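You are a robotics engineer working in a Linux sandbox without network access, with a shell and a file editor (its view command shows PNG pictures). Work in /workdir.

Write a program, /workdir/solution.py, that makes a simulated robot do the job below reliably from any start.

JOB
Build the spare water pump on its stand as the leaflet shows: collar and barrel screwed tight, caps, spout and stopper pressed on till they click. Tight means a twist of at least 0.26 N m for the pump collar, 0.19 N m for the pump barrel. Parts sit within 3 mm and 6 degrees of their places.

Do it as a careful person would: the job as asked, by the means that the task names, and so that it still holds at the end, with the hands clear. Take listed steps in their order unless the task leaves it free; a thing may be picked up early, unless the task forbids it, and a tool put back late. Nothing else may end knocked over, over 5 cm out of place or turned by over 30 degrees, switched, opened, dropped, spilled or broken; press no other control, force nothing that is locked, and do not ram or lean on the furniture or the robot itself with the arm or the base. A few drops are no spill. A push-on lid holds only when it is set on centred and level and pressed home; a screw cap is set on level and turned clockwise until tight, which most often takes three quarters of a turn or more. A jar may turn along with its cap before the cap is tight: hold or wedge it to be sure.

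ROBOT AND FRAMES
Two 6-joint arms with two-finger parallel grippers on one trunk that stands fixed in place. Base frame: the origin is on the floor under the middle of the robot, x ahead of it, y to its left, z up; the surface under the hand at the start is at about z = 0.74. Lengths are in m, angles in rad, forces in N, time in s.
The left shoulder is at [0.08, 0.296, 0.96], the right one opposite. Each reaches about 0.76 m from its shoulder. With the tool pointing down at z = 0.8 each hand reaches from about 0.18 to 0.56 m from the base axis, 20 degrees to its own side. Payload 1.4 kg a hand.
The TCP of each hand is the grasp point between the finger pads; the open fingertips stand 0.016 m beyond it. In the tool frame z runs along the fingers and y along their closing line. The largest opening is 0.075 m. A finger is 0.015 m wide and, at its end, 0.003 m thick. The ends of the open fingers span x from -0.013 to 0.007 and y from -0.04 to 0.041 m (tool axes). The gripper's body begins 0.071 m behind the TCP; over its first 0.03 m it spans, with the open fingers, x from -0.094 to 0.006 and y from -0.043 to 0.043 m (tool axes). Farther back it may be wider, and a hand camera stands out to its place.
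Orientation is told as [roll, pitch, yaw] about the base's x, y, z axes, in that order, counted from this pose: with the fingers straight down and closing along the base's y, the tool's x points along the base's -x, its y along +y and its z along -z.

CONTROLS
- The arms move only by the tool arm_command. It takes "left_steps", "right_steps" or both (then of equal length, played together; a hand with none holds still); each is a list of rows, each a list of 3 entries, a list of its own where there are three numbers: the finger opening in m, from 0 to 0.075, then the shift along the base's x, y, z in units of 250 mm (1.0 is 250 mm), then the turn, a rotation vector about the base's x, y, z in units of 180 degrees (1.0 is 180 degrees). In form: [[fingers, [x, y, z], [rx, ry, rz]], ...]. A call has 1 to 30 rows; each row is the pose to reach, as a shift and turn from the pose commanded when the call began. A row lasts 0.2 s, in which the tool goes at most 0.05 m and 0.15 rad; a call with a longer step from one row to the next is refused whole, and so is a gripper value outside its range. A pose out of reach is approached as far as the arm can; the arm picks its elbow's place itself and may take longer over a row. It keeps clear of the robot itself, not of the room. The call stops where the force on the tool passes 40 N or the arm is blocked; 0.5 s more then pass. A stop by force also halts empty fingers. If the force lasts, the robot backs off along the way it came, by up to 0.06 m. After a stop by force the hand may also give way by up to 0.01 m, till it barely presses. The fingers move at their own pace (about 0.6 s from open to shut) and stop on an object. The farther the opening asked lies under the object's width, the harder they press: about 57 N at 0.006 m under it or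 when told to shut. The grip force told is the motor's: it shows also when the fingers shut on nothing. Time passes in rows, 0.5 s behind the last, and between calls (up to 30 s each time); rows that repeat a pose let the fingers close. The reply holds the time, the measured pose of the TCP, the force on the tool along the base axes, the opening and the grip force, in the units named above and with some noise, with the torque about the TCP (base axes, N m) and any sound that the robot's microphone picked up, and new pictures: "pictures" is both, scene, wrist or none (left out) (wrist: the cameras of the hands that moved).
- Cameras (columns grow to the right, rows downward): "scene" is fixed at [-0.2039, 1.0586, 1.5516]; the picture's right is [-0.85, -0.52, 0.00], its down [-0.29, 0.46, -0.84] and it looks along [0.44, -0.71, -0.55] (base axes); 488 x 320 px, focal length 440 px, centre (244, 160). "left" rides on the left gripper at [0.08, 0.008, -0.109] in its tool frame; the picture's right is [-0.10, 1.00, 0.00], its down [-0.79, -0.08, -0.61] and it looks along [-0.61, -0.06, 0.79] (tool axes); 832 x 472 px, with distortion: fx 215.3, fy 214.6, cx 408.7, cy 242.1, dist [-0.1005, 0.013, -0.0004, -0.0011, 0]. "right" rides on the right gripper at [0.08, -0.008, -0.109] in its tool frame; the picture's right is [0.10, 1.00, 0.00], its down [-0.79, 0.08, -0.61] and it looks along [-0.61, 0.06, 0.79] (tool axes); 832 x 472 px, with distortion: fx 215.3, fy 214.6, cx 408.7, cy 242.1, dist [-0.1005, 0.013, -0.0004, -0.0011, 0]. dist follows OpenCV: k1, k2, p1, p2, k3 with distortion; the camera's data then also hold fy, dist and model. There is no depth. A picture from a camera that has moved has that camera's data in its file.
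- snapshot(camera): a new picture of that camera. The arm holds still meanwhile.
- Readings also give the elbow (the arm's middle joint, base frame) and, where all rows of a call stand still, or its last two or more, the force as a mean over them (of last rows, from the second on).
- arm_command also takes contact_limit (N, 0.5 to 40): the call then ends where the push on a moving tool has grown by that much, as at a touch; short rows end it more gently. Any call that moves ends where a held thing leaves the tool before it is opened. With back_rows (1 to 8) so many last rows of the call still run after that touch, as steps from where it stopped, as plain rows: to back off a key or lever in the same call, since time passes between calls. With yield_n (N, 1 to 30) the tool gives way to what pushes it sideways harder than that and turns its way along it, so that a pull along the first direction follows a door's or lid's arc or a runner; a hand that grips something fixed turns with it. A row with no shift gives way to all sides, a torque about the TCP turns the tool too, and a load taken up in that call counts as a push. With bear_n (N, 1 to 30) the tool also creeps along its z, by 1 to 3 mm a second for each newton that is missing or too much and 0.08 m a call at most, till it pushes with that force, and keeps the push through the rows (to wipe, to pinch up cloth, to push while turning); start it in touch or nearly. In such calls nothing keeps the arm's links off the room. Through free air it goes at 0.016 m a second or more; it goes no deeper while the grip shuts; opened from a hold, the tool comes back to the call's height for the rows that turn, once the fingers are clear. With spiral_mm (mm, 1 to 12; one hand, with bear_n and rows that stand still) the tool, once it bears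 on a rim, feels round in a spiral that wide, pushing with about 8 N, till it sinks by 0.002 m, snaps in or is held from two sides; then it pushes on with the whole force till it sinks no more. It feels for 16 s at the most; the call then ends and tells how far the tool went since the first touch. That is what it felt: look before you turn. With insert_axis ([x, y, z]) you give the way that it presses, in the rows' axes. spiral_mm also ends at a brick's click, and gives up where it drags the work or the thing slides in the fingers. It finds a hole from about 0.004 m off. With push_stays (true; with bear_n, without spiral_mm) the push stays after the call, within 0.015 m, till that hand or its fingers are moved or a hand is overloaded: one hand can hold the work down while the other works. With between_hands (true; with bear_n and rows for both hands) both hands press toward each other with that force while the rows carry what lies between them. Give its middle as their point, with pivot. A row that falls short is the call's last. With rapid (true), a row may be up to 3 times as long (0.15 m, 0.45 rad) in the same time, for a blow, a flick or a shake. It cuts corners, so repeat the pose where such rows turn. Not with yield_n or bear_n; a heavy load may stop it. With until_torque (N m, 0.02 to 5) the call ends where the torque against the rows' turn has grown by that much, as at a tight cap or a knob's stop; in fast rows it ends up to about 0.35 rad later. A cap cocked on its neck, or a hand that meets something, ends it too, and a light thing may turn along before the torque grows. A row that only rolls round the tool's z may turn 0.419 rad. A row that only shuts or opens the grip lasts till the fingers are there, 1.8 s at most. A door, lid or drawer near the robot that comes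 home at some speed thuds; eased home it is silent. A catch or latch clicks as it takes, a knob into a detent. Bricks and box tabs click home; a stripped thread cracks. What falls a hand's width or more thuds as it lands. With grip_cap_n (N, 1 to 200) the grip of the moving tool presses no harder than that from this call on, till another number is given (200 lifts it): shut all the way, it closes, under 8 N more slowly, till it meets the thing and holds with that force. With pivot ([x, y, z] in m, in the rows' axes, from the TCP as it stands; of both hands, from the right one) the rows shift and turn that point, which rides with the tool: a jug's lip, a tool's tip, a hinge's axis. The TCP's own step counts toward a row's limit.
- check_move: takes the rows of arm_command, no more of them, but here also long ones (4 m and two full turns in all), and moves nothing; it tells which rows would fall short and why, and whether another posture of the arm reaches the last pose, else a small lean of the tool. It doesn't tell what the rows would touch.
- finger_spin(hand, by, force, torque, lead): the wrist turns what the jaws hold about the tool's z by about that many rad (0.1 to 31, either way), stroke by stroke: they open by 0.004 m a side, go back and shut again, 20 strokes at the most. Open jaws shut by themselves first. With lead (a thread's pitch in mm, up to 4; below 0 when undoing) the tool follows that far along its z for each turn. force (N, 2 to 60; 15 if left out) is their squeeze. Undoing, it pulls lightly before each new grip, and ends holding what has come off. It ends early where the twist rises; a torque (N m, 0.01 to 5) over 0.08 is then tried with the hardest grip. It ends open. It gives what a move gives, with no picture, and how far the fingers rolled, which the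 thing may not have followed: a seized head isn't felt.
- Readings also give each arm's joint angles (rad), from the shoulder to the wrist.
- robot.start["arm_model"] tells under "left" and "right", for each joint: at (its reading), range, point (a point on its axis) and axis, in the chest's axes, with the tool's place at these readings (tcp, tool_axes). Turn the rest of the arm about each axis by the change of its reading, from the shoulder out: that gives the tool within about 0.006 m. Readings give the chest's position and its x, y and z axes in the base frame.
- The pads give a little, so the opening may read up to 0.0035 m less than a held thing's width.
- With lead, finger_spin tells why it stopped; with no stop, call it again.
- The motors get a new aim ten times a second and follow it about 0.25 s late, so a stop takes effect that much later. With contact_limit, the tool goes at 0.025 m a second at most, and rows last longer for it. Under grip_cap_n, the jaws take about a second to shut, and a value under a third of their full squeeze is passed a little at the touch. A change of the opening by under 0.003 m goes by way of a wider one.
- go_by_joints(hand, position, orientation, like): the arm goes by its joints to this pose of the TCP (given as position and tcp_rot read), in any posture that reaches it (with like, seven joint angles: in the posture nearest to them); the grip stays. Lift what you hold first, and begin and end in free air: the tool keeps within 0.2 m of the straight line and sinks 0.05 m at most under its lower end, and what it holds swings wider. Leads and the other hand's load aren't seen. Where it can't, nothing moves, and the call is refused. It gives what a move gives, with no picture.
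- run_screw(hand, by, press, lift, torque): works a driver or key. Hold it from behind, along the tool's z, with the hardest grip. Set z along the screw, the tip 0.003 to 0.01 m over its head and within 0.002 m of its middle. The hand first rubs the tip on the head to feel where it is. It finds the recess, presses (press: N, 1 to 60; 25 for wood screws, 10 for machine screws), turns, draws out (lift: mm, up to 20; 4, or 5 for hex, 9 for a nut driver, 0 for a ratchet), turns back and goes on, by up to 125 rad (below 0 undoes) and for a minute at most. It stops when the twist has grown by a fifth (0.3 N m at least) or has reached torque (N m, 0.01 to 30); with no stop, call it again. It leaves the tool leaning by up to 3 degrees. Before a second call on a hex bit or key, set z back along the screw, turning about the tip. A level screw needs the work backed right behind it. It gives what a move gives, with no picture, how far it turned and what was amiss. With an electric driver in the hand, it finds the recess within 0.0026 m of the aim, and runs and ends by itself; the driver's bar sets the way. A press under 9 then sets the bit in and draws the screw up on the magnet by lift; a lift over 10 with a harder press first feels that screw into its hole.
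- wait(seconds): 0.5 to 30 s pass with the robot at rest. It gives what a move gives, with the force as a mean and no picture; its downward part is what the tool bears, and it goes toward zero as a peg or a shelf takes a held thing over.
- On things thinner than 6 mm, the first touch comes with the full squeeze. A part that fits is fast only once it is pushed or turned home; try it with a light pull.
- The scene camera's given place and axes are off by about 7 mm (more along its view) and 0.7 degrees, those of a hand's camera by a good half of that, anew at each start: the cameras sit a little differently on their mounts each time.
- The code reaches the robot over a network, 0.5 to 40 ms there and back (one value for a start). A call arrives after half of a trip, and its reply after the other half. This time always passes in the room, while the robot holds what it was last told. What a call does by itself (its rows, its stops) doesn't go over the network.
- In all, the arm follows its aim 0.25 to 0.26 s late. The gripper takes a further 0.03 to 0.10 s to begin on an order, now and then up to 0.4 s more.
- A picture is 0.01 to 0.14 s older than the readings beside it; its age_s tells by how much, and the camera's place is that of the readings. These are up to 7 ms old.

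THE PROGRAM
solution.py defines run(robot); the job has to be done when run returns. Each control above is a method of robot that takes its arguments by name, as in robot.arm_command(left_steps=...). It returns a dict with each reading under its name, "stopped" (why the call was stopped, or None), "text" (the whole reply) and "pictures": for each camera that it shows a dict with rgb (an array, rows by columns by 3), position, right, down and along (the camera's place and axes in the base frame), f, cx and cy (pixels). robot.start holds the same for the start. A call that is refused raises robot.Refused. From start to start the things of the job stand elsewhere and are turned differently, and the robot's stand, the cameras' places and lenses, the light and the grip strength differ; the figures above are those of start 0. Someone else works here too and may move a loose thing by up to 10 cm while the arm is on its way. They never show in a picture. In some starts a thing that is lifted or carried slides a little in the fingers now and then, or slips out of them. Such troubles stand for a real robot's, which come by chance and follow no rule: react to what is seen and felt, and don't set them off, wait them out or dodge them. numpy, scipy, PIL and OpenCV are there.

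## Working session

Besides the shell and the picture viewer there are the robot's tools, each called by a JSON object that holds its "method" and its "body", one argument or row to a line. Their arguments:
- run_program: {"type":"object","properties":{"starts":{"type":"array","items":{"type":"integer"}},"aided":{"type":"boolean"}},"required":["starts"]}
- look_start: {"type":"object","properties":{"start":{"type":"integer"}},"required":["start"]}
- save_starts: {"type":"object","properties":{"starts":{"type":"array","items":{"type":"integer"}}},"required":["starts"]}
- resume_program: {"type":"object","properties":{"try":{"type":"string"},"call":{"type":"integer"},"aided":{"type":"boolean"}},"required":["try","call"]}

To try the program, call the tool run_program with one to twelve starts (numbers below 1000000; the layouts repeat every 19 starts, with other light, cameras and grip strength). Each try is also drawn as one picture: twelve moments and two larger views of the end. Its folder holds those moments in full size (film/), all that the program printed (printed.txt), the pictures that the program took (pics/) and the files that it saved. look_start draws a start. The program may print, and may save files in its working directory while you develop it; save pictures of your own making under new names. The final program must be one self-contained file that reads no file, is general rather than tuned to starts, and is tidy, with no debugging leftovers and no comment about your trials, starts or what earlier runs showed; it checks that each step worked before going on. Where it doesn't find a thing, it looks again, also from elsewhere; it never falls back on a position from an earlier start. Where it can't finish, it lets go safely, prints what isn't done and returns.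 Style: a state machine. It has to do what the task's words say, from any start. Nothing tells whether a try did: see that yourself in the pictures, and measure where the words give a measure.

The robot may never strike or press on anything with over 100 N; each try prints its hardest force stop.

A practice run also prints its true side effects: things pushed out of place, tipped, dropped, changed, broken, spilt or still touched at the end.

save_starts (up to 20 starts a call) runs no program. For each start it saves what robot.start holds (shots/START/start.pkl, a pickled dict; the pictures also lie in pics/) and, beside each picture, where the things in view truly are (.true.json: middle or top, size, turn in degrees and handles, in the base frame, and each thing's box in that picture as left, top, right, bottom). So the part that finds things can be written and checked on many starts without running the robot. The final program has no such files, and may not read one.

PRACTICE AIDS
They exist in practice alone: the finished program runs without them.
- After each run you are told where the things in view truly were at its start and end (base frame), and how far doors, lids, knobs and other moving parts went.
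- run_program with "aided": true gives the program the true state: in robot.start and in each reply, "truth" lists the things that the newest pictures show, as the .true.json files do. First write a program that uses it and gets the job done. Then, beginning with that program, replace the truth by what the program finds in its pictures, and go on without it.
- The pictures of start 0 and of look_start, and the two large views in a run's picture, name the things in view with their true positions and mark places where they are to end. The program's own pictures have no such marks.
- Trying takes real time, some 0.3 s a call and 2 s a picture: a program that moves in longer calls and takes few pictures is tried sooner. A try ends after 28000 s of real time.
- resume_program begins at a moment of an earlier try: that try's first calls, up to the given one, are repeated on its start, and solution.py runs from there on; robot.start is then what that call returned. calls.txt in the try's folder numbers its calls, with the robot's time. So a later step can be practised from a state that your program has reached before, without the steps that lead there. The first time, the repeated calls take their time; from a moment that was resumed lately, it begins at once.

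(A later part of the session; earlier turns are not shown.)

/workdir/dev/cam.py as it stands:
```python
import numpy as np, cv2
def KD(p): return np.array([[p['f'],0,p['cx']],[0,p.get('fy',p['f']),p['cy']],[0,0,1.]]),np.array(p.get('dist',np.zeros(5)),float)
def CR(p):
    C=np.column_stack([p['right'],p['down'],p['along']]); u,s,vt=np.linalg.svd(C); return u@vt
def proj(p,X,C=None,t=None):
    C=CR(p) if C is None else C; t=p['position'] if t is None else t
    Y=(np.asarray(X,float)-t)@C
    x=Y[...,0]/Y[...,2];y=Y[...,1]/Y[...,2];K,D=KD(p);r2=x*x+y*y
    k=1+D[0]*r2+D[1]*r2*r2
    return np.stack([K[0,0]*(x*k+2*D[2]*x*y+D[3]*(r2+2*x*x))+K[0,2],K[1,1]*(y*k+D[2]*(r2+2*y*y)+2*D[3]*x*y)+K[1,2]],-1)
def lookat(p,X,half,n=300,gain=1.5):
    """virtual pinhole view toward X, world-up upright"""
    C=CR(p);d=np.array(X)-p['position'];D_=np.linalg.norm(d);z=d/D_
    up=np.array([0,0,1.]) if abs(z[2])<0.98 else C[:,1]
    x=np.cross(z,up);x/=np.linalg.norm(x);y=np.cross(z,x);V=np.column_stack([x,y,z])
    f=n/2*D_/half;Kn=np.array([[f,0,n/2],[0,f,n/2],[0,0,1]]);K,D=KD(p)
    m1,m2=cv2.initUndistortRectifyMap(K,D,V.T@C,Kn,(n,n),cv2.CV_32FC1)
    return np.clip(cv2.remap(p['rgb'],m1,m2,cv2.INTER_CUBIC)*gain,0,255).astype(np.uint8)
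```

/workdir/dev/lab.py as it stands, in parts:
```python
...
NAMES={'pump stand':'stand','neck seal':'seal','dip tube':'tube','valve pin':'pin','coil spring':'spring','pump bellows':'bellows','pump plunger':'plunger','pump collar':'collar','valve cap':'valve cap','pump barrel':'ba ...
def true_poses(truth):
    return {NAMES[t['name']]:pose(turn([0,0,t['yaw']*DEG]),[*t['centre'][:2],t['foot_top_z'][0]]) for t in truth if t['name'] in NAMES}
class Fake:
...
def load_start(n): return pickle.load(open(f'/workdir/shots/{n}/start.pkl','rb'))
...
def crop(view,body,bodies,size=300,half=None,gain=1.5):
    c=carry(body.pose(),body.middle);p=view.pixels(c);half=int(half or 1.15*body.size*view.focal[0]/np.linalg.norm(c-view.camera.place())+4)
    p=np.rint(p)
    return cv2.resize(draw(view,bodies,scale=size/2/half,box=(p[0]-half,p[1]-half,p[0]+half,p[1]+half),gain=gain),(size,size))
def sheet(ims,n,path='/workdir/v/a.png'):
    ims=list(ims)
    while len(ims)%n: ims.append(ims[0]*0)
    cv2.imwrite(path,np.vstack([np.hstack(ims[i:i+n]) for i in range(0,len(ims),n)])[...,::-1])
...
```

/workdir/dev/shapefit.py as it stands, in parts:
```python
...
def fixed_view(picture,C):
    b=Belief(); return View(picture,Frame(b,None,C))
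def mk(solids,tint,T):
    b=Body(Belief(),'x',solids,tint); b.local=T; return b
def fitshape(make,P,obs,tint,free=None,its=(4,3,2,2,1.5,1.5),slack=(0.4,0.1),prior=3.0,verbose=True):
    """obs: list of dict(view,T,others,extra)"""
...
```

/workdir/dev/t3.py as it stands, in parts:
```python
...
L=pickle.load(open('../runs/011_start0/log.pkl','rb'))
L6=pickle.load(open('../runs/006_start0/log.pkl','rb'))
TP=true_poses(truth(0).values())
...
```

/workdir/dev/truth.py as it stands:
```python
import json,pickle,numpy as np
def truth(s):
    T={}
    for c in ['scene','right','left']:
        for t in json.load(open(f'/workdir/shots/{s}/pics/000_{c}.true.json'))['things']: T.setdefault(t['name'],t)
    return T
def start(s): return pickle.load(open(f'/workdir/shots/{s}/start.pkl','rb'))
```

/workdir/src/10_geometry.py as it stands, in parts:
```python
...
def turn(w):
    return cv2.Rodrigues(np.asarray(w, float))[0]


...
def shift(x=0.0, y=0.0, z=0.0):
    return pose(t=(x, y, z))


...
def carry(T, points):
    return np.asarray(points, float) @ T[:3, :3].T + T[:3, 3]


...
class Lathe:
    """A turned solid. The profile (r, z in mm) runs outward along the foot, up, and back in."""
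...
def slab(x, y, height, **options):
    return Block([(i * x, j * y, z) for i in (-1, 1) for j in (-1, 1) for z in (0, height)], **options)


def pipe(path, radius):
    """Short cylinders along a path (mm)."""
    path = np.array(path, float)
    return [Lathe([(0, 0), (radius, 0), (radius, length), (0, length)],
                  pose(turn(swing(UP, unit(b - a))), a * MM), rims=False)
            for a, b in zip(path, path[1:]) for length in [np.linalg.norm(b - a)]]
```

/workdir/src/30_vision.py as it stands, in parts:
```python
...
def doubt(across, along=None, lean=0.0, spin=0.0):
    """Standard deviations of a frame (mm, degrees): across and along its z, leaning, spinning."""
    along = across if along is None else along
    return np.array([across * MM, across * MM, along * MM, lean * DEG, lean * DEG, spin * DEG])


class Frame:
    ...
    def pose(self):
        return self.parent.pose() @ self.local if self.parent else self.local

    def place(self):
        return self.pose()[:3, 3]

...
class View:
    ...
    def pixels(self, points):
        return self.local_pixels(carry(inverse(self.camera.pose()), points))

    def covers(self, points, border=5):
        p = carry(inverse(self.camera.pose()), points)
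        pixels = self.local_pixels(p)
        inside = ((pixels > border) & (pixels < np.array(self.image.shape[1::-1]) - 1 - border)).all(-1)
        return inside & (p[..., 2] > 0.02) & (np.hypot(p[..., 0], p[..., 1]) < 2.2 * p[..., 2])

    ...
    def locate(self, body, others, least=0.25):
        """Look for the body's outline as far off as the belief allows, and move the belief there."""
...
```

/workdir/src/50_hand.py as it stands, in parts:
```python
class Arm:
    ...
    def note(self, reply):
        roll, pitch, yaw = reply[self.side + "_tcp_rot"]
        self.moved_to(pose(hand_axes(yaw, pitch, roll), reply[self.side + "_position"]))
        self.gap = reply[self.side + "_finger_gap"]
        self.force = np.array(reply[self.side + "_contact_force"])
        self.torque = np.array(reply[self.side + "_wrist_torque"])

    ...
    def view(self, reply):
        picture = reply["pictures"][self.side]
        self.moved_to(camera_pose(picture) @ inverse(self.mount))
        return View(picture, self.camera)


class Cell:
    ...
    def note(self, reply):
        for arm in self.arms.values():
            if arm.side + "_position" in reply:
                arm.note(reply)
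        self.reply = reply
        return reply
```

{"method": "run_program", "body": {
  "starts": [0],
  "aided": true
}}

```text
start 0: the program ran to its end; ended at 429 s after 219 calls; force stops 0; side effects: none; picture: runs/012_start0/film.png
truly, at the start (base frame, m): pump stand middle [0.428, 0.158, 0.794], turned -179.0 degrees; neck seal middle [0.293, 0.393, 0.754], turned 64.0 degrees; dip tube middle [0.223, 0.268, 0.791], turned 111.0 degrees; valve pin middle [0.248, 0.33, 0.758], turned 155.0 degrees; coil spring middle [0.269, 0.205, 0.766], turned -142.0 degrees; pump bellows middle [0.275, 0.085, 0.769], turned -76.0 degrees; pump plunger middle [0.336, 0.032, 0.769], turned 179.0 degrees; pump collar middle [0.475, 0.396, 0.766], turned -108.0 degrees; valve cap middle [0.292, 0.143, 0.76], turned 155.0 degrees; pump barrel middle [0.403, -0.029, 0.774], turned -94.0 degrees; push cap middle [0.324, -0.077, 0.758], turned -34.0 degrees; pump spout middle [0.308, -0.141, 0.784], turned -90.0 degrees; vent stopper middle [0.217, 0.069, 0.761], turned 55.0 degrees; pump board middle [0.342, 0.099, 0.759], turned -90.0 degrees; pump leaflet middle [0.665, 0.138, 0.873], turned -90.0 degrees
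truly, at the end (base frame, m): pump stand middle [0.43, 0.204, 0.794], turned -179.0 degrees; neck seal middle [0.29, 0.394, 0.754], turned 65.0 degrees; dip tube middle [0.222, 0.268, 0.791], turned 111.0 degrees; valve pin middle [0.25, 0.328, 0.758], turned 155.0 degrees; coil spring middle [0.271, 0.202, 0.766], turned -142.0 degrees; pump bellows middle [0.275, 0.085, 0.769], turned -76.0 degrees; pump plunger middle [0.336, 0.032, 0.769], turned 179.0 degrees; pump collar middle [0.474, 0.394, 0.766], turned -108.0 degrees; valve cap middle [0.294, 0.142, 0.76], turned 156.0 degrees; pump barrel middle [0.405, -0.036, 0.774], turned -97.0 degrees; push cap middle [0.322, -0.076, 0.758], turned -34.0 degrees; pump spout middle [0.308, -0.141, 0.784], turned -90.0 degrees; vent stopper middle [0.217, 0.069, 0.761], turned 55.0 degrees; pump board middle [0.342, 0.099, 0.759], turned -90.0 degrees; pump leaflet middle [0.665, 0.138, 0.873], turned -90.0 degrees
pick seal gap 0.0464 16.8 None local [ 0.1697 -0.4706 17.8277]
pick collar gap 0.0566 17.0 None local [ 0.9994 -0.1104 21.87  ]
pick tube gap 0.0258 16.3 None local [-0.4428 -0.8753 89.8493]
pick pin gap 0.0123 18.4 None local [ 1.0083  0.3274 20.8394]
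pick valve cap gap 0.0257 18.2 None local [ 0.1618  0.3335 27.5723]
pick spring gap 0.0319 16.3 None local [ 0.5939  0.7339 37.393 ]
pick bellows gap 0.0 30.5 None local [-37.3776  35.8857 159.2224]
pick plunger gap 0.0 43.8 None local [ 25.2503  -3.217  107.5106]
pick barrel gap 0.0 0.8 None local [-2.5859 -6.6516 65.6551]
pick push cap gap 0.042 16.3 None local [ 1.5223  0.5264 20.3805]
pick stopper gap 0.0 17.7 None local [36.8039 -5.7545 64.1872]
pick stand gap 0.0481 46.3 None local [-1.8692 -1.8782 85.1448]
[ 1.9 -0.6  0.4]
[0.4268 0.1574 0.8348] [-2.2  1.3 -3.4] None
[0.4266 0.1573 0.8349] [-4.2  1.8 -7.3] None
[0.4268 0.1567 0.8352] [ -4.2   2.6 -10.8] None
[0.4269 0.1569 0.8363] [ -4.7   1.7 -15. ] None
[0.4288 0.2105 0.8379] [ 5.9 -6.4 -9.4]
[0.4294 0.2092 0.8354] [ 5.  -7.2  1.9]
```

```bash
cd /workdir/dev; sed -n 100,135p ../runs/012_start0/calls.txt | cut -c1-260; cat > t5.py <<'E'
from lab import *
from cam import lookat
L=pickle.load(open('../runs/012_start0/log.pkl','rb'))
ims=[]
H={'seal':5,'collar':15,'tube':42,'pin':9,'valve cap':12,'spring':17,'push cap':9}
for l in L:
    n=l['tag'].rsplit(' ',1)[0]
    if n not in H: continue
    p=dict(l['pictures'][l['side']]); C=l['C']; p.update(position=C[:3,3],right=C[:3,0],down=C[:3,1],along=C[:3,2])
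    ims.append(lookat(p,carry(l['T'][n],[0,0,H[n]*MM]),{'collar':0.055,'tube':0.055,'pin':0.02}.get(n,0.035),n=270,gain=2))
sheet(ims[0::3]+ims[1::3]+ims[2::3],7)
E
python3 t5.py
```

```text
100 202.3 s arm_command
101 205.4 s arm_command
102 208.7 s arm_command
103 210.3 s arm_command
104 210.3 s snapshot
105 212.8 s arm_command
106 212.8 s snapshot
107 215.4 s arm_command
108 215.4 s snapshot
109 219.6 s arm_command
110 222.8 s arm_command
111 225.9 s arm_command
112 227.4 s arm_command
113 228.9 s arm_command
114 230.0 s arm_command
115 233.2 s arm_command
116 236.5 s arm_command
117 239.4 s arm_command
118 239.4 s snapshot
119 240.3 s arm_command
120 241.0 s arm_command
121 241.7 s arm_command
122 247.1 s arm_command
123 247.9 s arm_command
124 247.9 s snapshot
125 249.1 s arm_command
126 249.2 s snapshot
127 251.7 s arm_command
128 251.7 s snapshot
129 255.0 s arm_command
130 258.2 s arm_command
131 258.9 s arm_command
132 260.4 s arm_command
133 261.1 s arm_command
134 262.9 s arm_command
135 262.9 s snapshot
```

View /workdir/v/a.png

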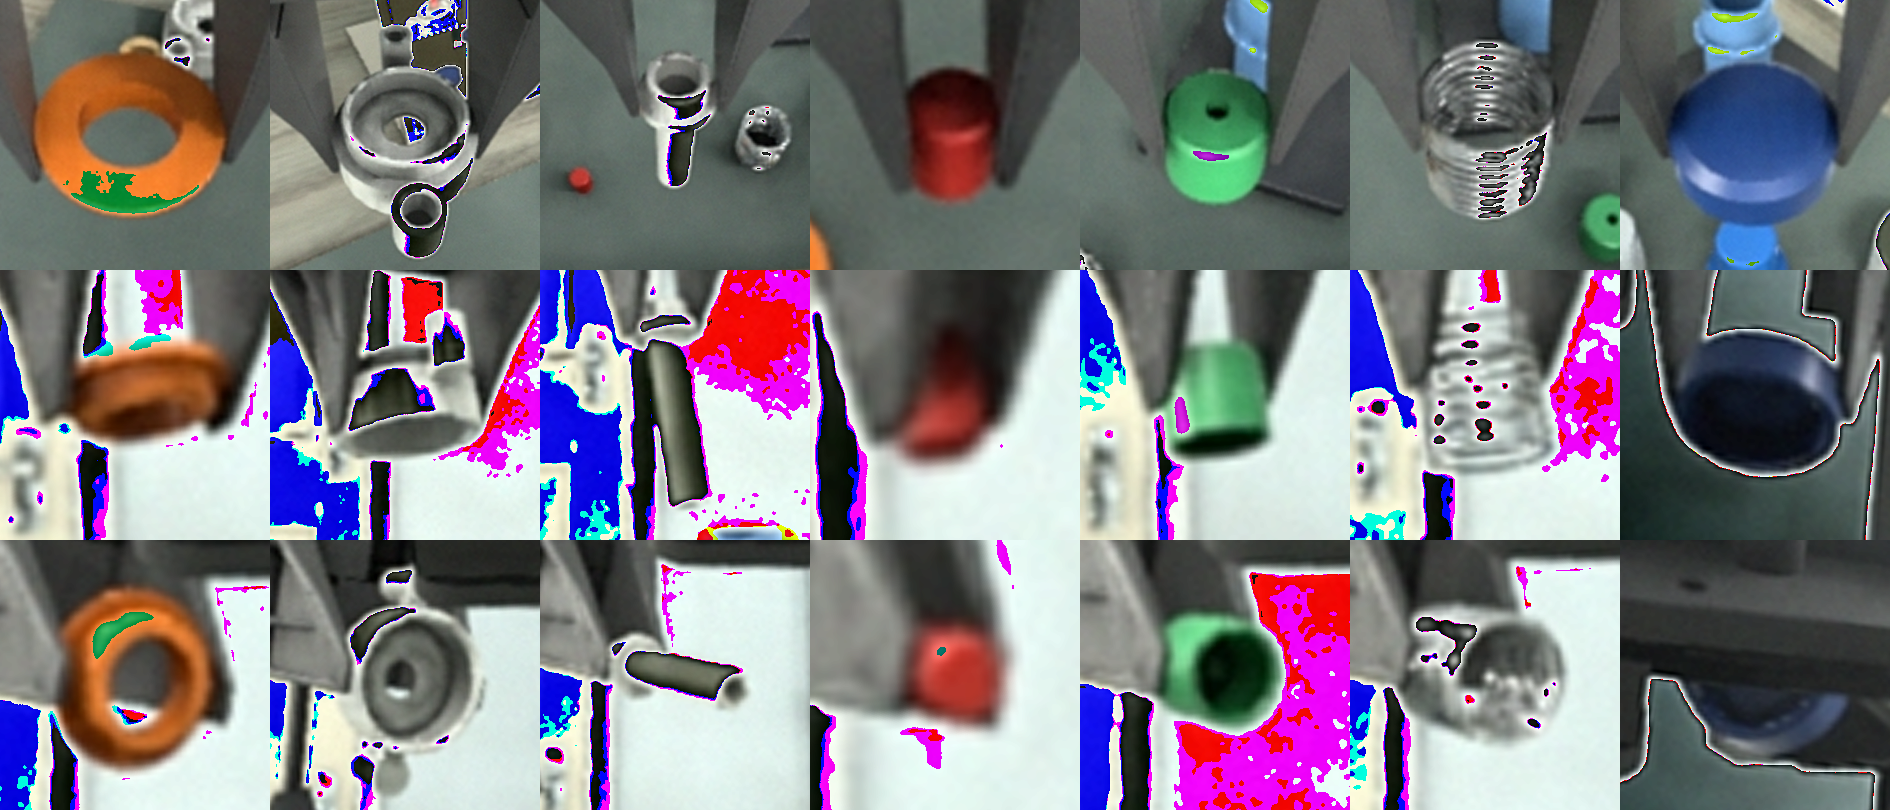

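```bash
cd /workdir/dev; sed -i 's/cv2.INTER_CUBIC)\*gain/cv2.INTER_CUBIC)*float(gain)/' cam.py; cat > t6.py <<'E'
from lab import *
from truth import truth
ims=[]
COL={'stand':(60,60,60),'seal':(255,130,0),'tube':(200,200,200),'pin':(255,0,0),'spring':(150,150,90),'bellows':(130,130,130),'plunger':(0,120,255),'collar':(220,220,255),'valve cap':(0,200,0),'barrel':(255,255,255),'push cap':(0,0,150),'stopper':(255,220,0),'board':(40,90,70),'spout':(0,255,255)}
for s in range(19):
    T=truth(s); im=np.full((380,300,3),110,np.uint8); S=330
    f=lambda x,y:(int((x-0.0)*S),int(190-(y-0.08)*S))
    for n in ['pump board','pump leaflet']+[k for k in T if k in NAMES and k!='pump board']:
        t=T[n]; c=COL.get(NAMES.get(n),(200,180,180)); x,y=t['centre'][:2]; a,b=t['size'][:2]
        if a==b: cv2.circle(im,f(x,y),int(a/2*S),c,-1)
        else:
            R=turn([0,0,t['yaw']*DEG])[:2,:2]; cv2.fillPoly(im,[np.array([f(*(R@[i*a/2,j*b/2]+[x,y])) for i,j in((1,1),(1,-1),(-1,-1),(-1,1))])],c)
    for sg in(1,-1):
        for r in(0.40,0.5,0.6): cv2.circle(im,f(0.06,0.3*sg),int(r*S),(170,170,0))
    cv2.putText(im,str(s),(5,20),0,0.7,(255,255,255)); im[:,-1]=0; im[-1]=0; ims.append(im)
    d=lambda n:[np.hypot(T[n]['centre'][0]-0.06,T[n]['centre'][1]-0.3*sg) for sg in(1,-1)]
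    far={NAMES[n]:round(min(d(n)),2) for n in T if n in NAMES and min(d(n))>0.53}
    print(s,T['pump stand']['centre'][:2],'L %.2f R %.2f'%tuple(d('pump stand')),far)
sheet(ims,7)
E
python3 t6.py
```

```text
0 [0.428, 0.158] L 0.39 R 0.59 {}
1 [0.273, 0.069] L 0.31 R 0.43 {}
2 [0.348, 0.017] L 0.40 R 0.43 {'bellows': np.float64(0.59)}Traceback (most recent call last):
  File "/workdir/dev/t6.py", line 9, in <module>
    t=T[n]; c=COL.get(NAMES.get(n),(200,180,180)); x,y=t['centre'][:2]; a,b=t['size'][:2]
      ~^^^
KeyError: 'pump leaflet'
```

View /workdir/v/a.png

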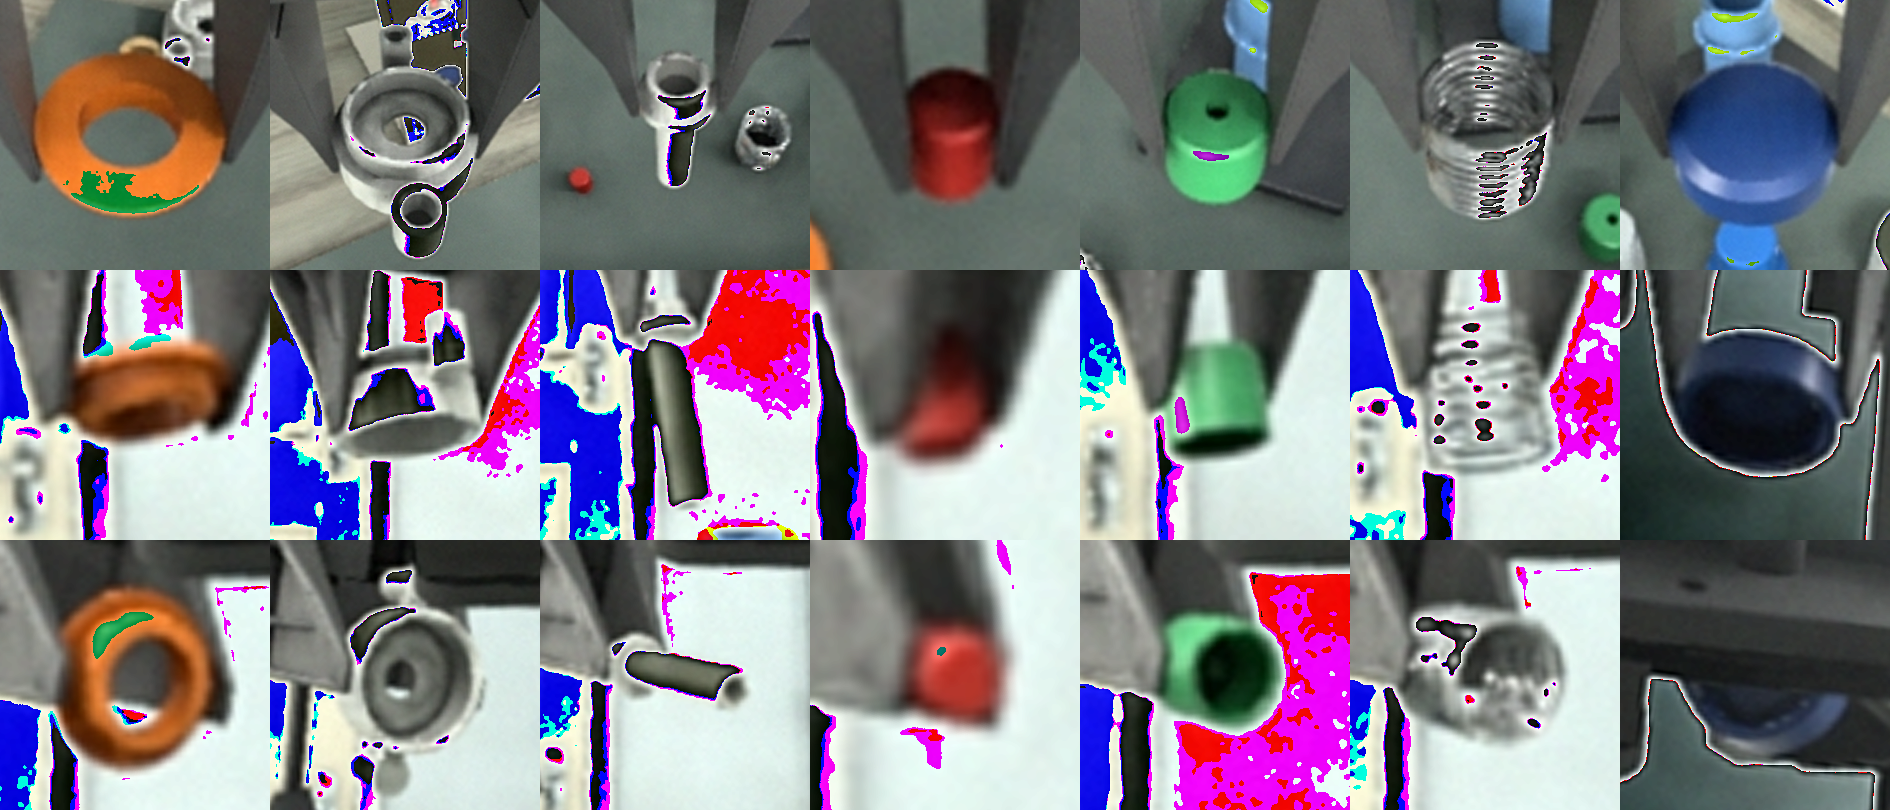

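```bash
cd /workdir/dev; sed -i "s/T=truth(s);/T={**truth(s+19),**truth(s)};/; s/        t=T\[n\]; c=COL/        if n not in T: continue\n        t=T[n]; c=COL/; s/round(min(d(n)),2)/float(round(min(d(n)),2))/" t6.py; python3 t6.py
```

```text
0 [0.428, 0.158] L 0.39 R 0.59 {}
1 [0.273, 0.069] L 0.31 R 0.43 {}
2 [0.348, 0.017] L 0.40 R 0.43 {'bellows': 0.59}
3 [0.481, 0.025] L 0.50 R 0.53 {'valve cap': 0.6}
4 [0.401, 0.003] L 0.45 R 0.46 {}
5 [0.426, 0.161] L 0.39 R 0.59 {}
6 [0.424, 0.084] L 0.42 R 0.53 {}
7 [0.385, 0.152] L 0.36 R 0.56 {}
8 [0.486, 0.157] L 0.45 R 0.62 {'pin': 0.56}
9 [0.488, 0.2] L 0.44 R 0.66 {'seal': 0.53, 'tube': 0.57, 'plunger': 0.62}
10 [0.353, 0.015] L 0.41 R 0.43 {}
11 [0.348, 0.082] L 0.36 R 0.48 {}
12 [0.526, -0.077] L 0.60 R 0.52 {}
13 [0.433, 0.08] L 0.43 R 0.53 {}
14 [0.555, -0.014] L 0.59 R 0.57 {'stand': 0.57, 'spring': 0.57, 'valve cap': 0.53, 'push cap': 0.57}
15 [0.504, 0.119] L 0.48 R 0.61 {'collar': 0.65}
16 [0.369, -0.027] L 0.45 R 0.41 {}
17 [0.481, 0.004] L 0.51 R 0.52 {}
18 [0.381, 0.039] L 0.41 R 0.47 {}
```

View /workdir/v/a.png

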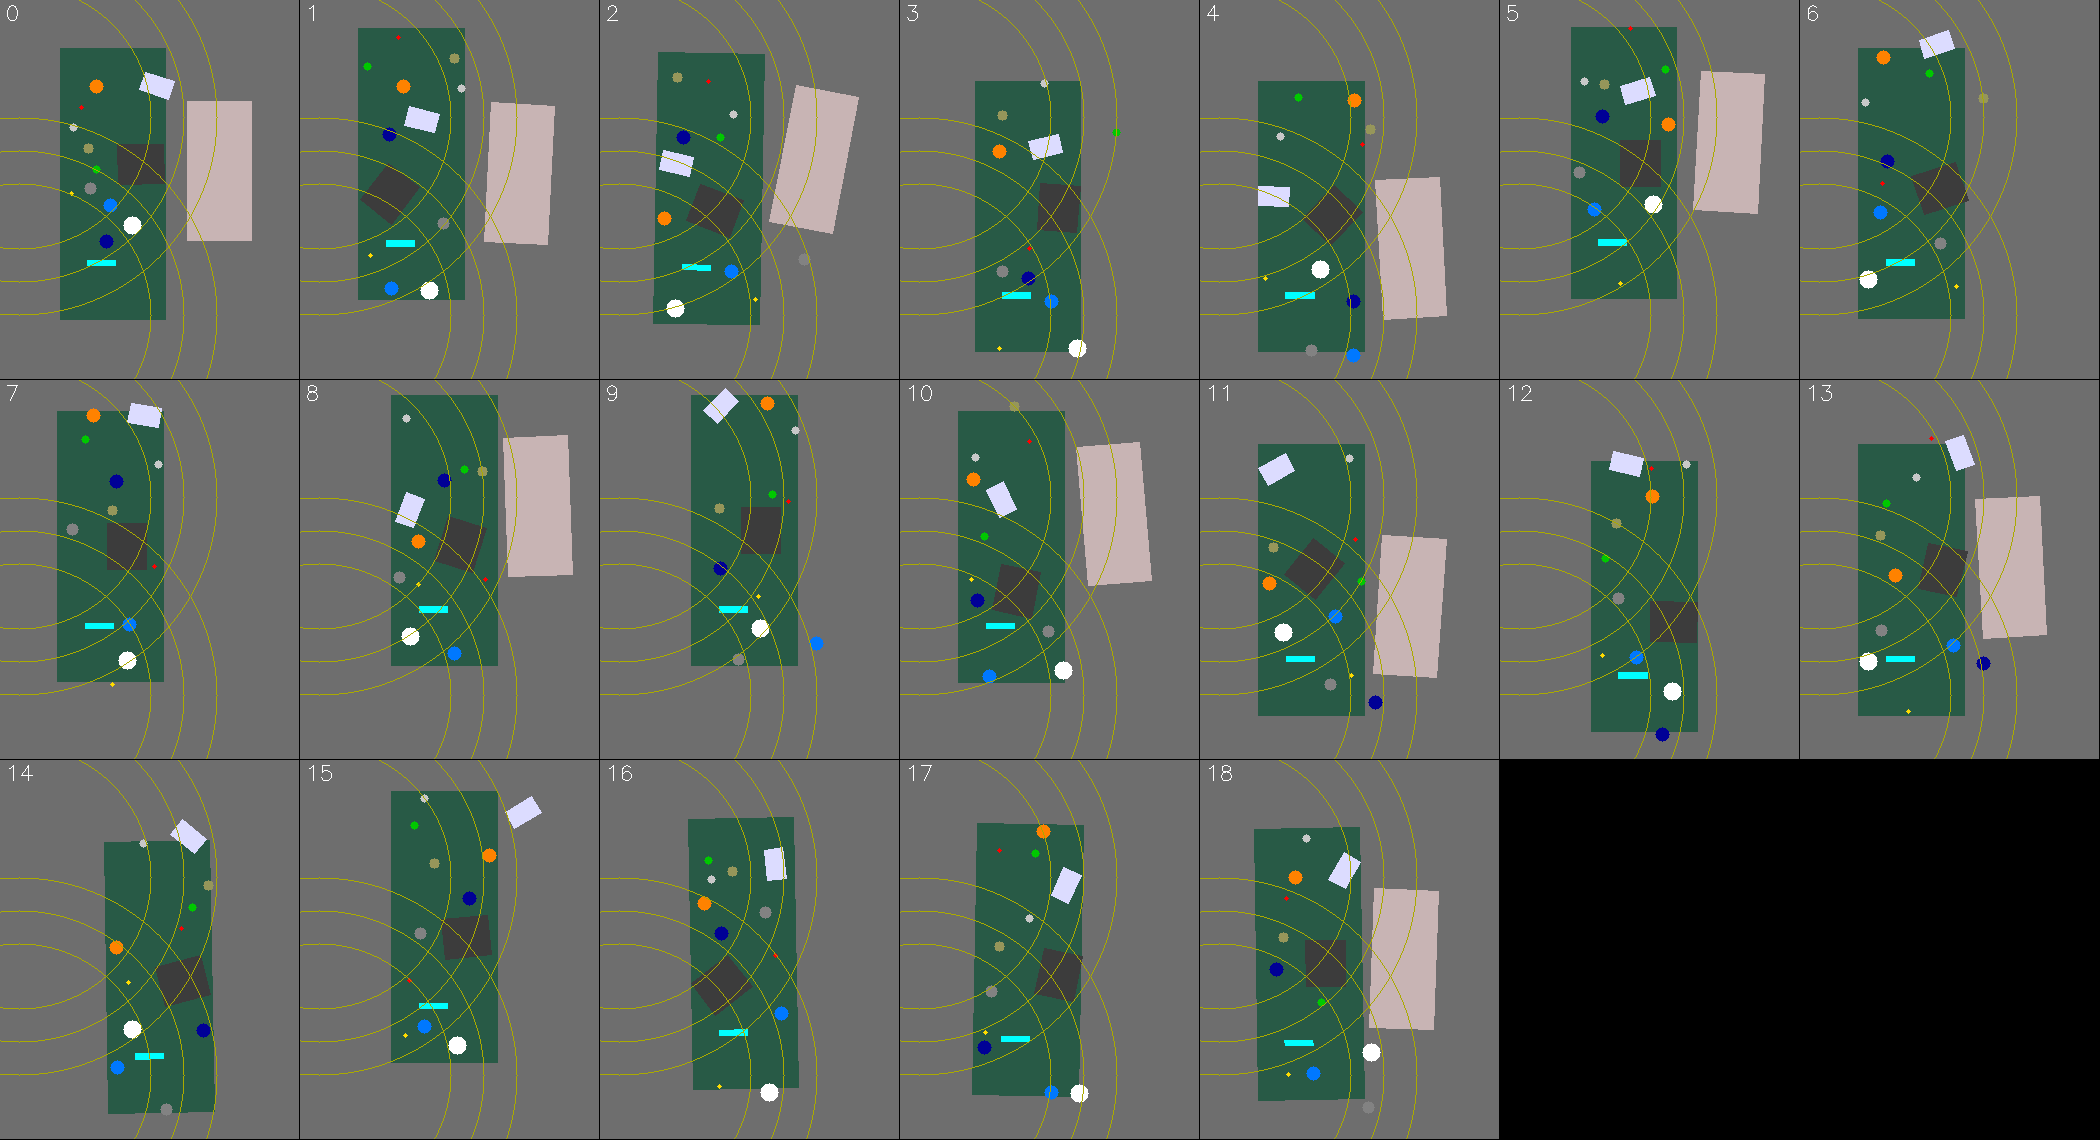

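```bash
cd /workdir/dev; cat > t7.py <<'E'
from lab import *
from cam import lookat
from truth import truth
st=load_start(0); cell=Cell(Fake(st))
LL=pickle.load(open('../runs/006_start0/log.pkl','rb'))+pickle.load(open('../runs/008_start0/log.pkl','rb'))
TP=true_poses(truth(0).values())
for n,b in cell.parts.items(): b.put(None,TP[n],doubt(0.4,0.05,0.05,0.5))
B=[b for b in cell.parts.values()]
out=[]
for rep in range(2):
  for i,l in enumerate([dict(st,side='left'),dict(st,side='right')]+LL):
    cell.note(l); A=cell.arms[l['side']]; v=A.view(l)
    vis=[b for b in sorted(B,key=lambda b:-b.size) if b.name!='collar' and v.covers(b.place()) and v.pixels(b.place())[1]<205]
    ok=[b for b in vis if v.locate(b,B)]
    if ok: v.fit(ok,B)
    if rep and 'name' in l: out.append(dict(pic=l['pictures'][l['side']],C=A.camera.pose(),name=NAMES[l['name']],side=l['side']))
TP.update({b.name:b.pose() for b in B})
pickle.dump((out,TP),open('views0.pkl','wb'))
ims=[]
for n,h,half in(('collar',15,0.055),('spout',30,0.06)):
    k=0
    for o in out:
        if o['name']==n and k<6:
            k+=1;p=dict(o['pic']); C=o['C']; p.update(position=C[:3,3],right=C[:3,0],down=C[:3,1],along=C[:3,2])
            ims.append(lookat(p,carry(TP[n],[0,0,h*MM]),half,n=480,gain=1.5))
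sheet(ims,4)
E
python3 t7.py
```

```text
(no output)
```

View /workdir/v/a.png

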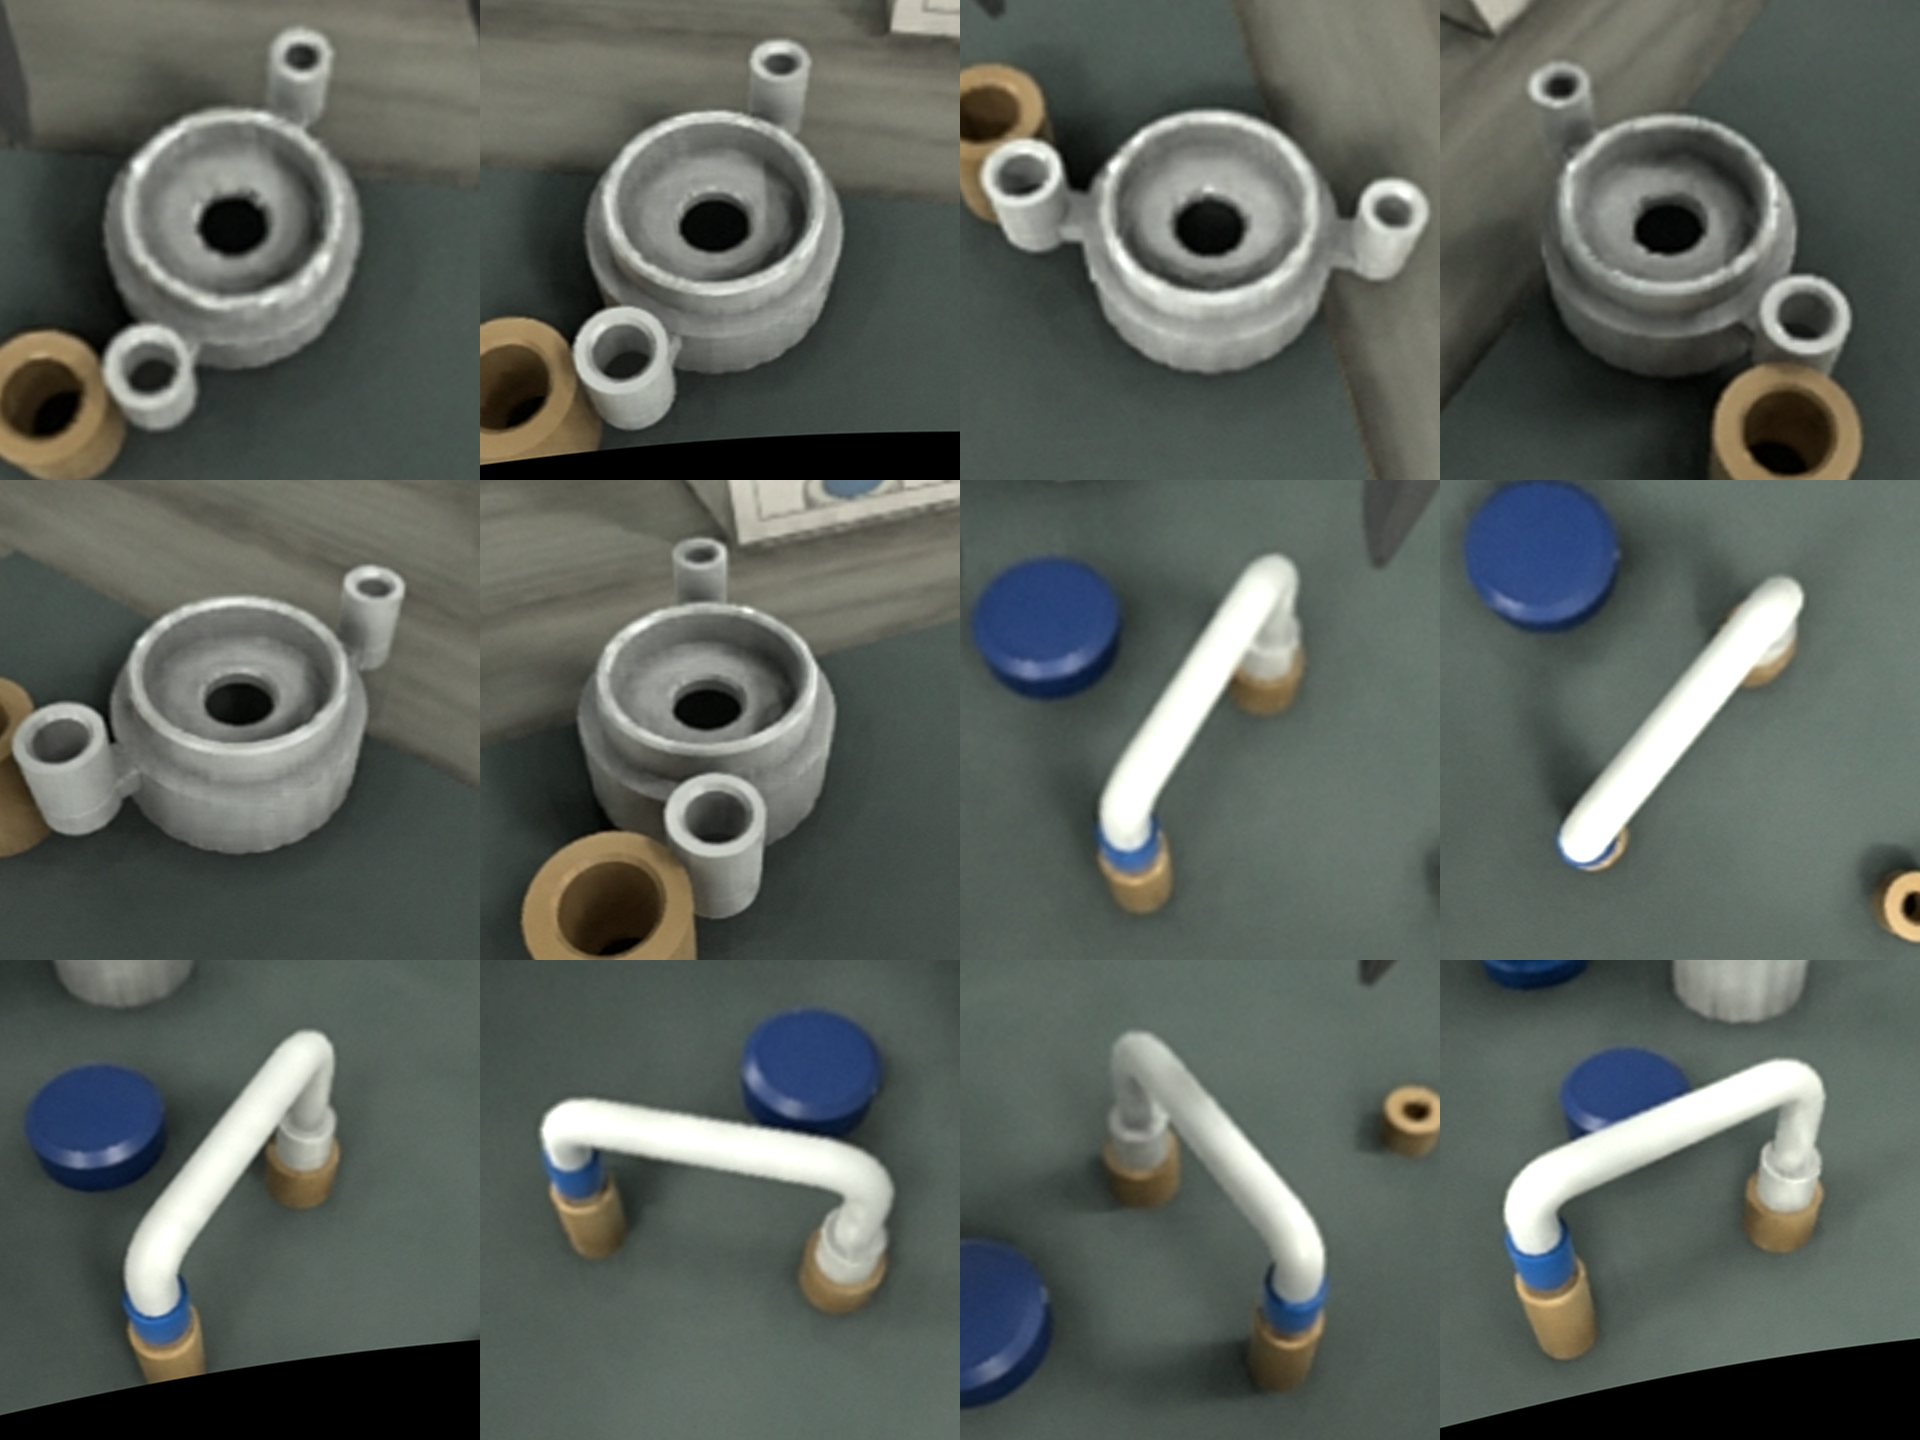

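```bash
cd /workdir/dev; cat > t8.py <<'E'
from shapefit import *
from types import SimpleNamespace as NS
V,TP=pickle.load(open('views0.pkl','rb'))
BLUE=(-0.7,0,0.8)
def collar(p,o):
    p=NS(**p); c=shift(p.x0*MM,p.y0*MM)
    return [Lathe([(25,0),(p.r,0),(p.r,p.h0-0.8),(p.r-0.8,p.h0),(p.r1,p.h0),(p.r1,p.h-p.c),(p.r1-p.c,p.h),(p.ri,p.h),(p.ri,p.zf),(p.rb,p.zf),(p.rb,p.zf-p.tf),(25,p.zf-p.tf)],c),
      Lathe(cup(p.ro1,p.z11-p.z10,p.ri1,2,0.5),c@shift(0,p.y1*MM,p.z10*MM)),Lathe(cup(p.ro2,p.z21-p.z20,p.ri2,2,0.5),c@shift(0,p.y2*MM,p.z20*MM))]
def spout(p,o):
    p=NS(**p); a=np.linspace(0,np.pi/2,4)
    path=[(0,p.y1,p.s1)]+[(0,p.y1-p.b+p.b*np.cos(t),p.zt-p.b+p.b*np.sin(t)) for t in a]+[(0,p.y2+p.b-p.b*np.sin(t),p.zt-p.b+p.b*np.cos(t)) for t in a]+[(0,p.y2,p.n1)]
    return pipe(path,p.r)+[Lathe([(0,p.s0),(p.rs,p.s0),(p.rs,p.s1),(0,p.s1)],shift(0,p.y1*MM)),Lathe([(0,p.n0),(p.rn,p.n0),(p.rn,p.n1),(0,p.n1)],shift(0,p.y2*MM),tint=BLUE)]
def tube(p,o):
    p=NS(**p); return [Lathe([(0,0),(p.rt,0),(p.rt,p.z0),(p.rf,p.z0),(p.rf,p.z1),(p.rh,p.z1),(p.rh,p.h-p.c),(p.rh-p.c,p.h),(p.ri,p.h),(p.ri,p.h-10),(0,p.h-10)])]
def stand(p,o):
    p=NS(**p); return [Lathe([(p.ri,p.bh),(p.r0,p.bh),(p.r0,p.z0),(p.rf,p.z0),(p.rf,p.z1),(p.r1,p.z1),(p.r1,p.h-p.c),(p.r1-p.c,p.h),(p.ri,p.h)]),slab(p.x,p.y,p.bh,tint=(-.33,-.33,-.33))]
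def plain(p,o): return [Lathe(cup(p['r'],p['h'],p.get('ri',0),p.get('fl',0),p['c']))]
def pcap(p,o): p=NS(**p); return [Lathe([(0,0),(p.r,0),(p.r,p.h0),(p.r1,p.h),(0,p.h)])]
def plunger(p,o): p=NS(**p); return [Lathe([(0,0),(p.rf,0),(p.rf,p.hf),(p.r,p.hf),(p.r,p.h-p.c),(p.r-p.c,p.h),(0,p.h)])]
def stopper(p,o): p=NS(**p); return [Lathe([(0,0),(p.rs,0),(p.rs,p.hs),(p.r,p.hs),(p.r,p.h-p.c),(p.r-p.c,p.h),(0,p.h)])]
def seal(p,o): p=NS(**p); return [Lathe([(p.ri,0),(18,0),(18,p.z),(p.r,p.z),(p.r,p.h),(p.ri,p.h)])]
def barrel(p,o): p=NS(**p); return [Lathe([(25,0),(p.r,0),(p.r,p.h-p.c),(p.r-p.c,p.h),(p.ri,p.h),(p.ri,p.z),(25,p.z)])]
JOBS={'collar':(collar,dict(x0=0,y0=1,r=28.5,h0=21,r1=24,h=33,c=0.6,ri=21.5,zf=21,tf=3,rb=8,ro1=8.5,ri1=5.5,z10=13,z11=33,y1=-39,ro2=6.5,ri2=4,z20=15,z21=34,y2=39)),
 'spout':(spout,dict(y1=34.5,y2=-35.5,zt=59,b=12,r=6,rs=8,s0=14,s1=26,rn=7,n0=27,n1=39)),
 'tube':(tube,dict(rt=7.2,z0=69,z1=72,rf=13.5,rh=10.5,ri=7.2,h=84,c=0.6)),
 'stand':(stand,dict(ri=19,bh=10,r0=24,z0=63,z1=67,rf=29,r1=24,h=90,c=1,x=70,y=60)),
 'pin':(plain,dict(r=6.5,h=18,c=1)),'spring':(plain,dict(r=16.3,h=35,c=0.6,ri=14.5)),'bellows':(plain,dict(r=20,h=40,c=1.5)),
 'valve cap':(plain,dict(r=13.5,h=23,c=1.2,ri=2.5)),'push cap':(pcap,dict(r=21.5,h0=13,r1=18,h=17.5)),'plunger':(plunger,dict(rf=23.5,hf=8,r=16.8,h=40,c=1)),
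 'stopper':(stopper,dict(rs=3.5,hs=9,r=7,h=24,c=1.2)),'seal':(seal,dict(ri=12.6,z=8,r=23.5,h=11)),'barrel':(barrel,dict(r=27.5,h=50,c=1.3,ri=17.3,z=40))}
others={n:mk(SHAPES[n][0],LIGHT,TP[n]) for n in SHAPES}
ims=[]
for n in sys.argv[1:] or JOBS:
    make,P=JOBS[n]; obs=[]
    for o in V:
        v=fixed_view(o['pic'],o['C']); c=carry(TP[n],[0,0,0.02])
        if v.covers(c) and v.pixels(c)[1]<185 and np.linalg.norm(c-o['C'][:3,3])<0.24: obs.append(dict(view=v,T=TP[n].copy(),others=[b for k,b in others.items() if k!=n],name=o['name']))
    obs=sorted(obs,key=lambda o:o['name']!=n)[:12]; print(n,end=' ')
    tint=SHAPES.get(n,(0,LIGHT))[1]
    P=fitshape(make,P,obs,tint,slack=(0.3,0.05,0.4),prior=2)
    for o in obs[2:7:4]: b=mk(make(P,o),tint,o['T']); ims.append(crop(o['view'],b,[b],320))
sheet(ims,6)
E
time python3 t8.py
```

```text
collar agree 0.65 n=6 x0=-1.81(0.13) y0=1.69(0.14) r=28.55(0.05) h0=20.08(0.21) r1=23.83(0.07) h=29.18(0.09) c=0.60(2.00) ri=20.87(0.03) zf=19.24(0.10) tf=3.08(0.10) rb=8.08(0.03) ro1=8.49(0.04) ri1=5.37(0.03) z10=13.68(0.18) z11=33.27(0.13) y1=-40.11(0.05) ro2=6.89(0.03) ri2=3.79(0.04) z20=13.42(0.20) z21=33.31(0.13) y2=38.37(0.08)
spout agree 0.79 n=12 y1=34.29(0.12) y2=-36.00(0.10) zt=58.07(0.15) b=9.69(0.16) r=5.07(0.01) rs=8.00(0.03) s0=13.20(0.21) s1=26.91(0.21) rn=6.50(0.03) n0=30.52(0.20) n1=43.97(0.39)
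tube agree 0.87 n=12 rt=7.63(0.01) z0=69.42(0.14) z1=73.29(0.16) rf=13.68(0.02) rh=10.58(0.02) ri=7.28(0.02) h=82.48(0.11) c=-0.23(0.08)
stand agree 0.69 n=11 ri=18.95(0.02) bh=11.20(0.15) r0=24.02(0.02) z0=63.14(0.12) z1=66.13(0.14) rf=30.27(0.03) r1=24.12(0.03) h=90.16(0.09) c=1.10(0.04) x=69.45(0.07) y=59.00(0.07)
pin agree 0.98 n=12 r=6.51(0.02) h=17.52(1.42) c=1.48(1.42)
spring agree 0.78 n=12 r=16.29(0.02) h=33.50(0.08) c=0.20(0.08) ri=14.36(0.02)
bellows agree 0.93 n=12 r=20.15(0.02) h=39.03(0.21) c=1.80(0.23)
valve cap agree 0.85 n=12 r=13.39(0.03) h=22.57(0.21) c=0.90(0.18) ri=1.93(0.05)
push cap agree 0.87 n=12 r=21.52(0.03) h0=12.41(0.12) r1=18.15(0.47) h=15.63(0.42)
plunger agree 0.77 n=12 rf=23.51(0.03) hf=8.84(0.13) r=16.77(0.02) h=39.19(0.32) c=0.40(0.33)
stopper agree 0.83 n=12 rs=2.93(0.13) hs=8.54(0.21) r=6.69(0.02) h=23.56(1.34) c=2.01(1.35)
seal agree 0.96 n=8 ri=12.69(0.02) z=8.76(0.13) r=23.81(0.02) h=10.46(0.10)
barrel agree 0.87 n=11 r=27.63(0.02) h=50.04(0.04) c=1.56(0.03) ri=17.44(0.01) z=46.45(0.26)
real	0m19.193s
user	0m18.802s
sys	0m0.203s
```

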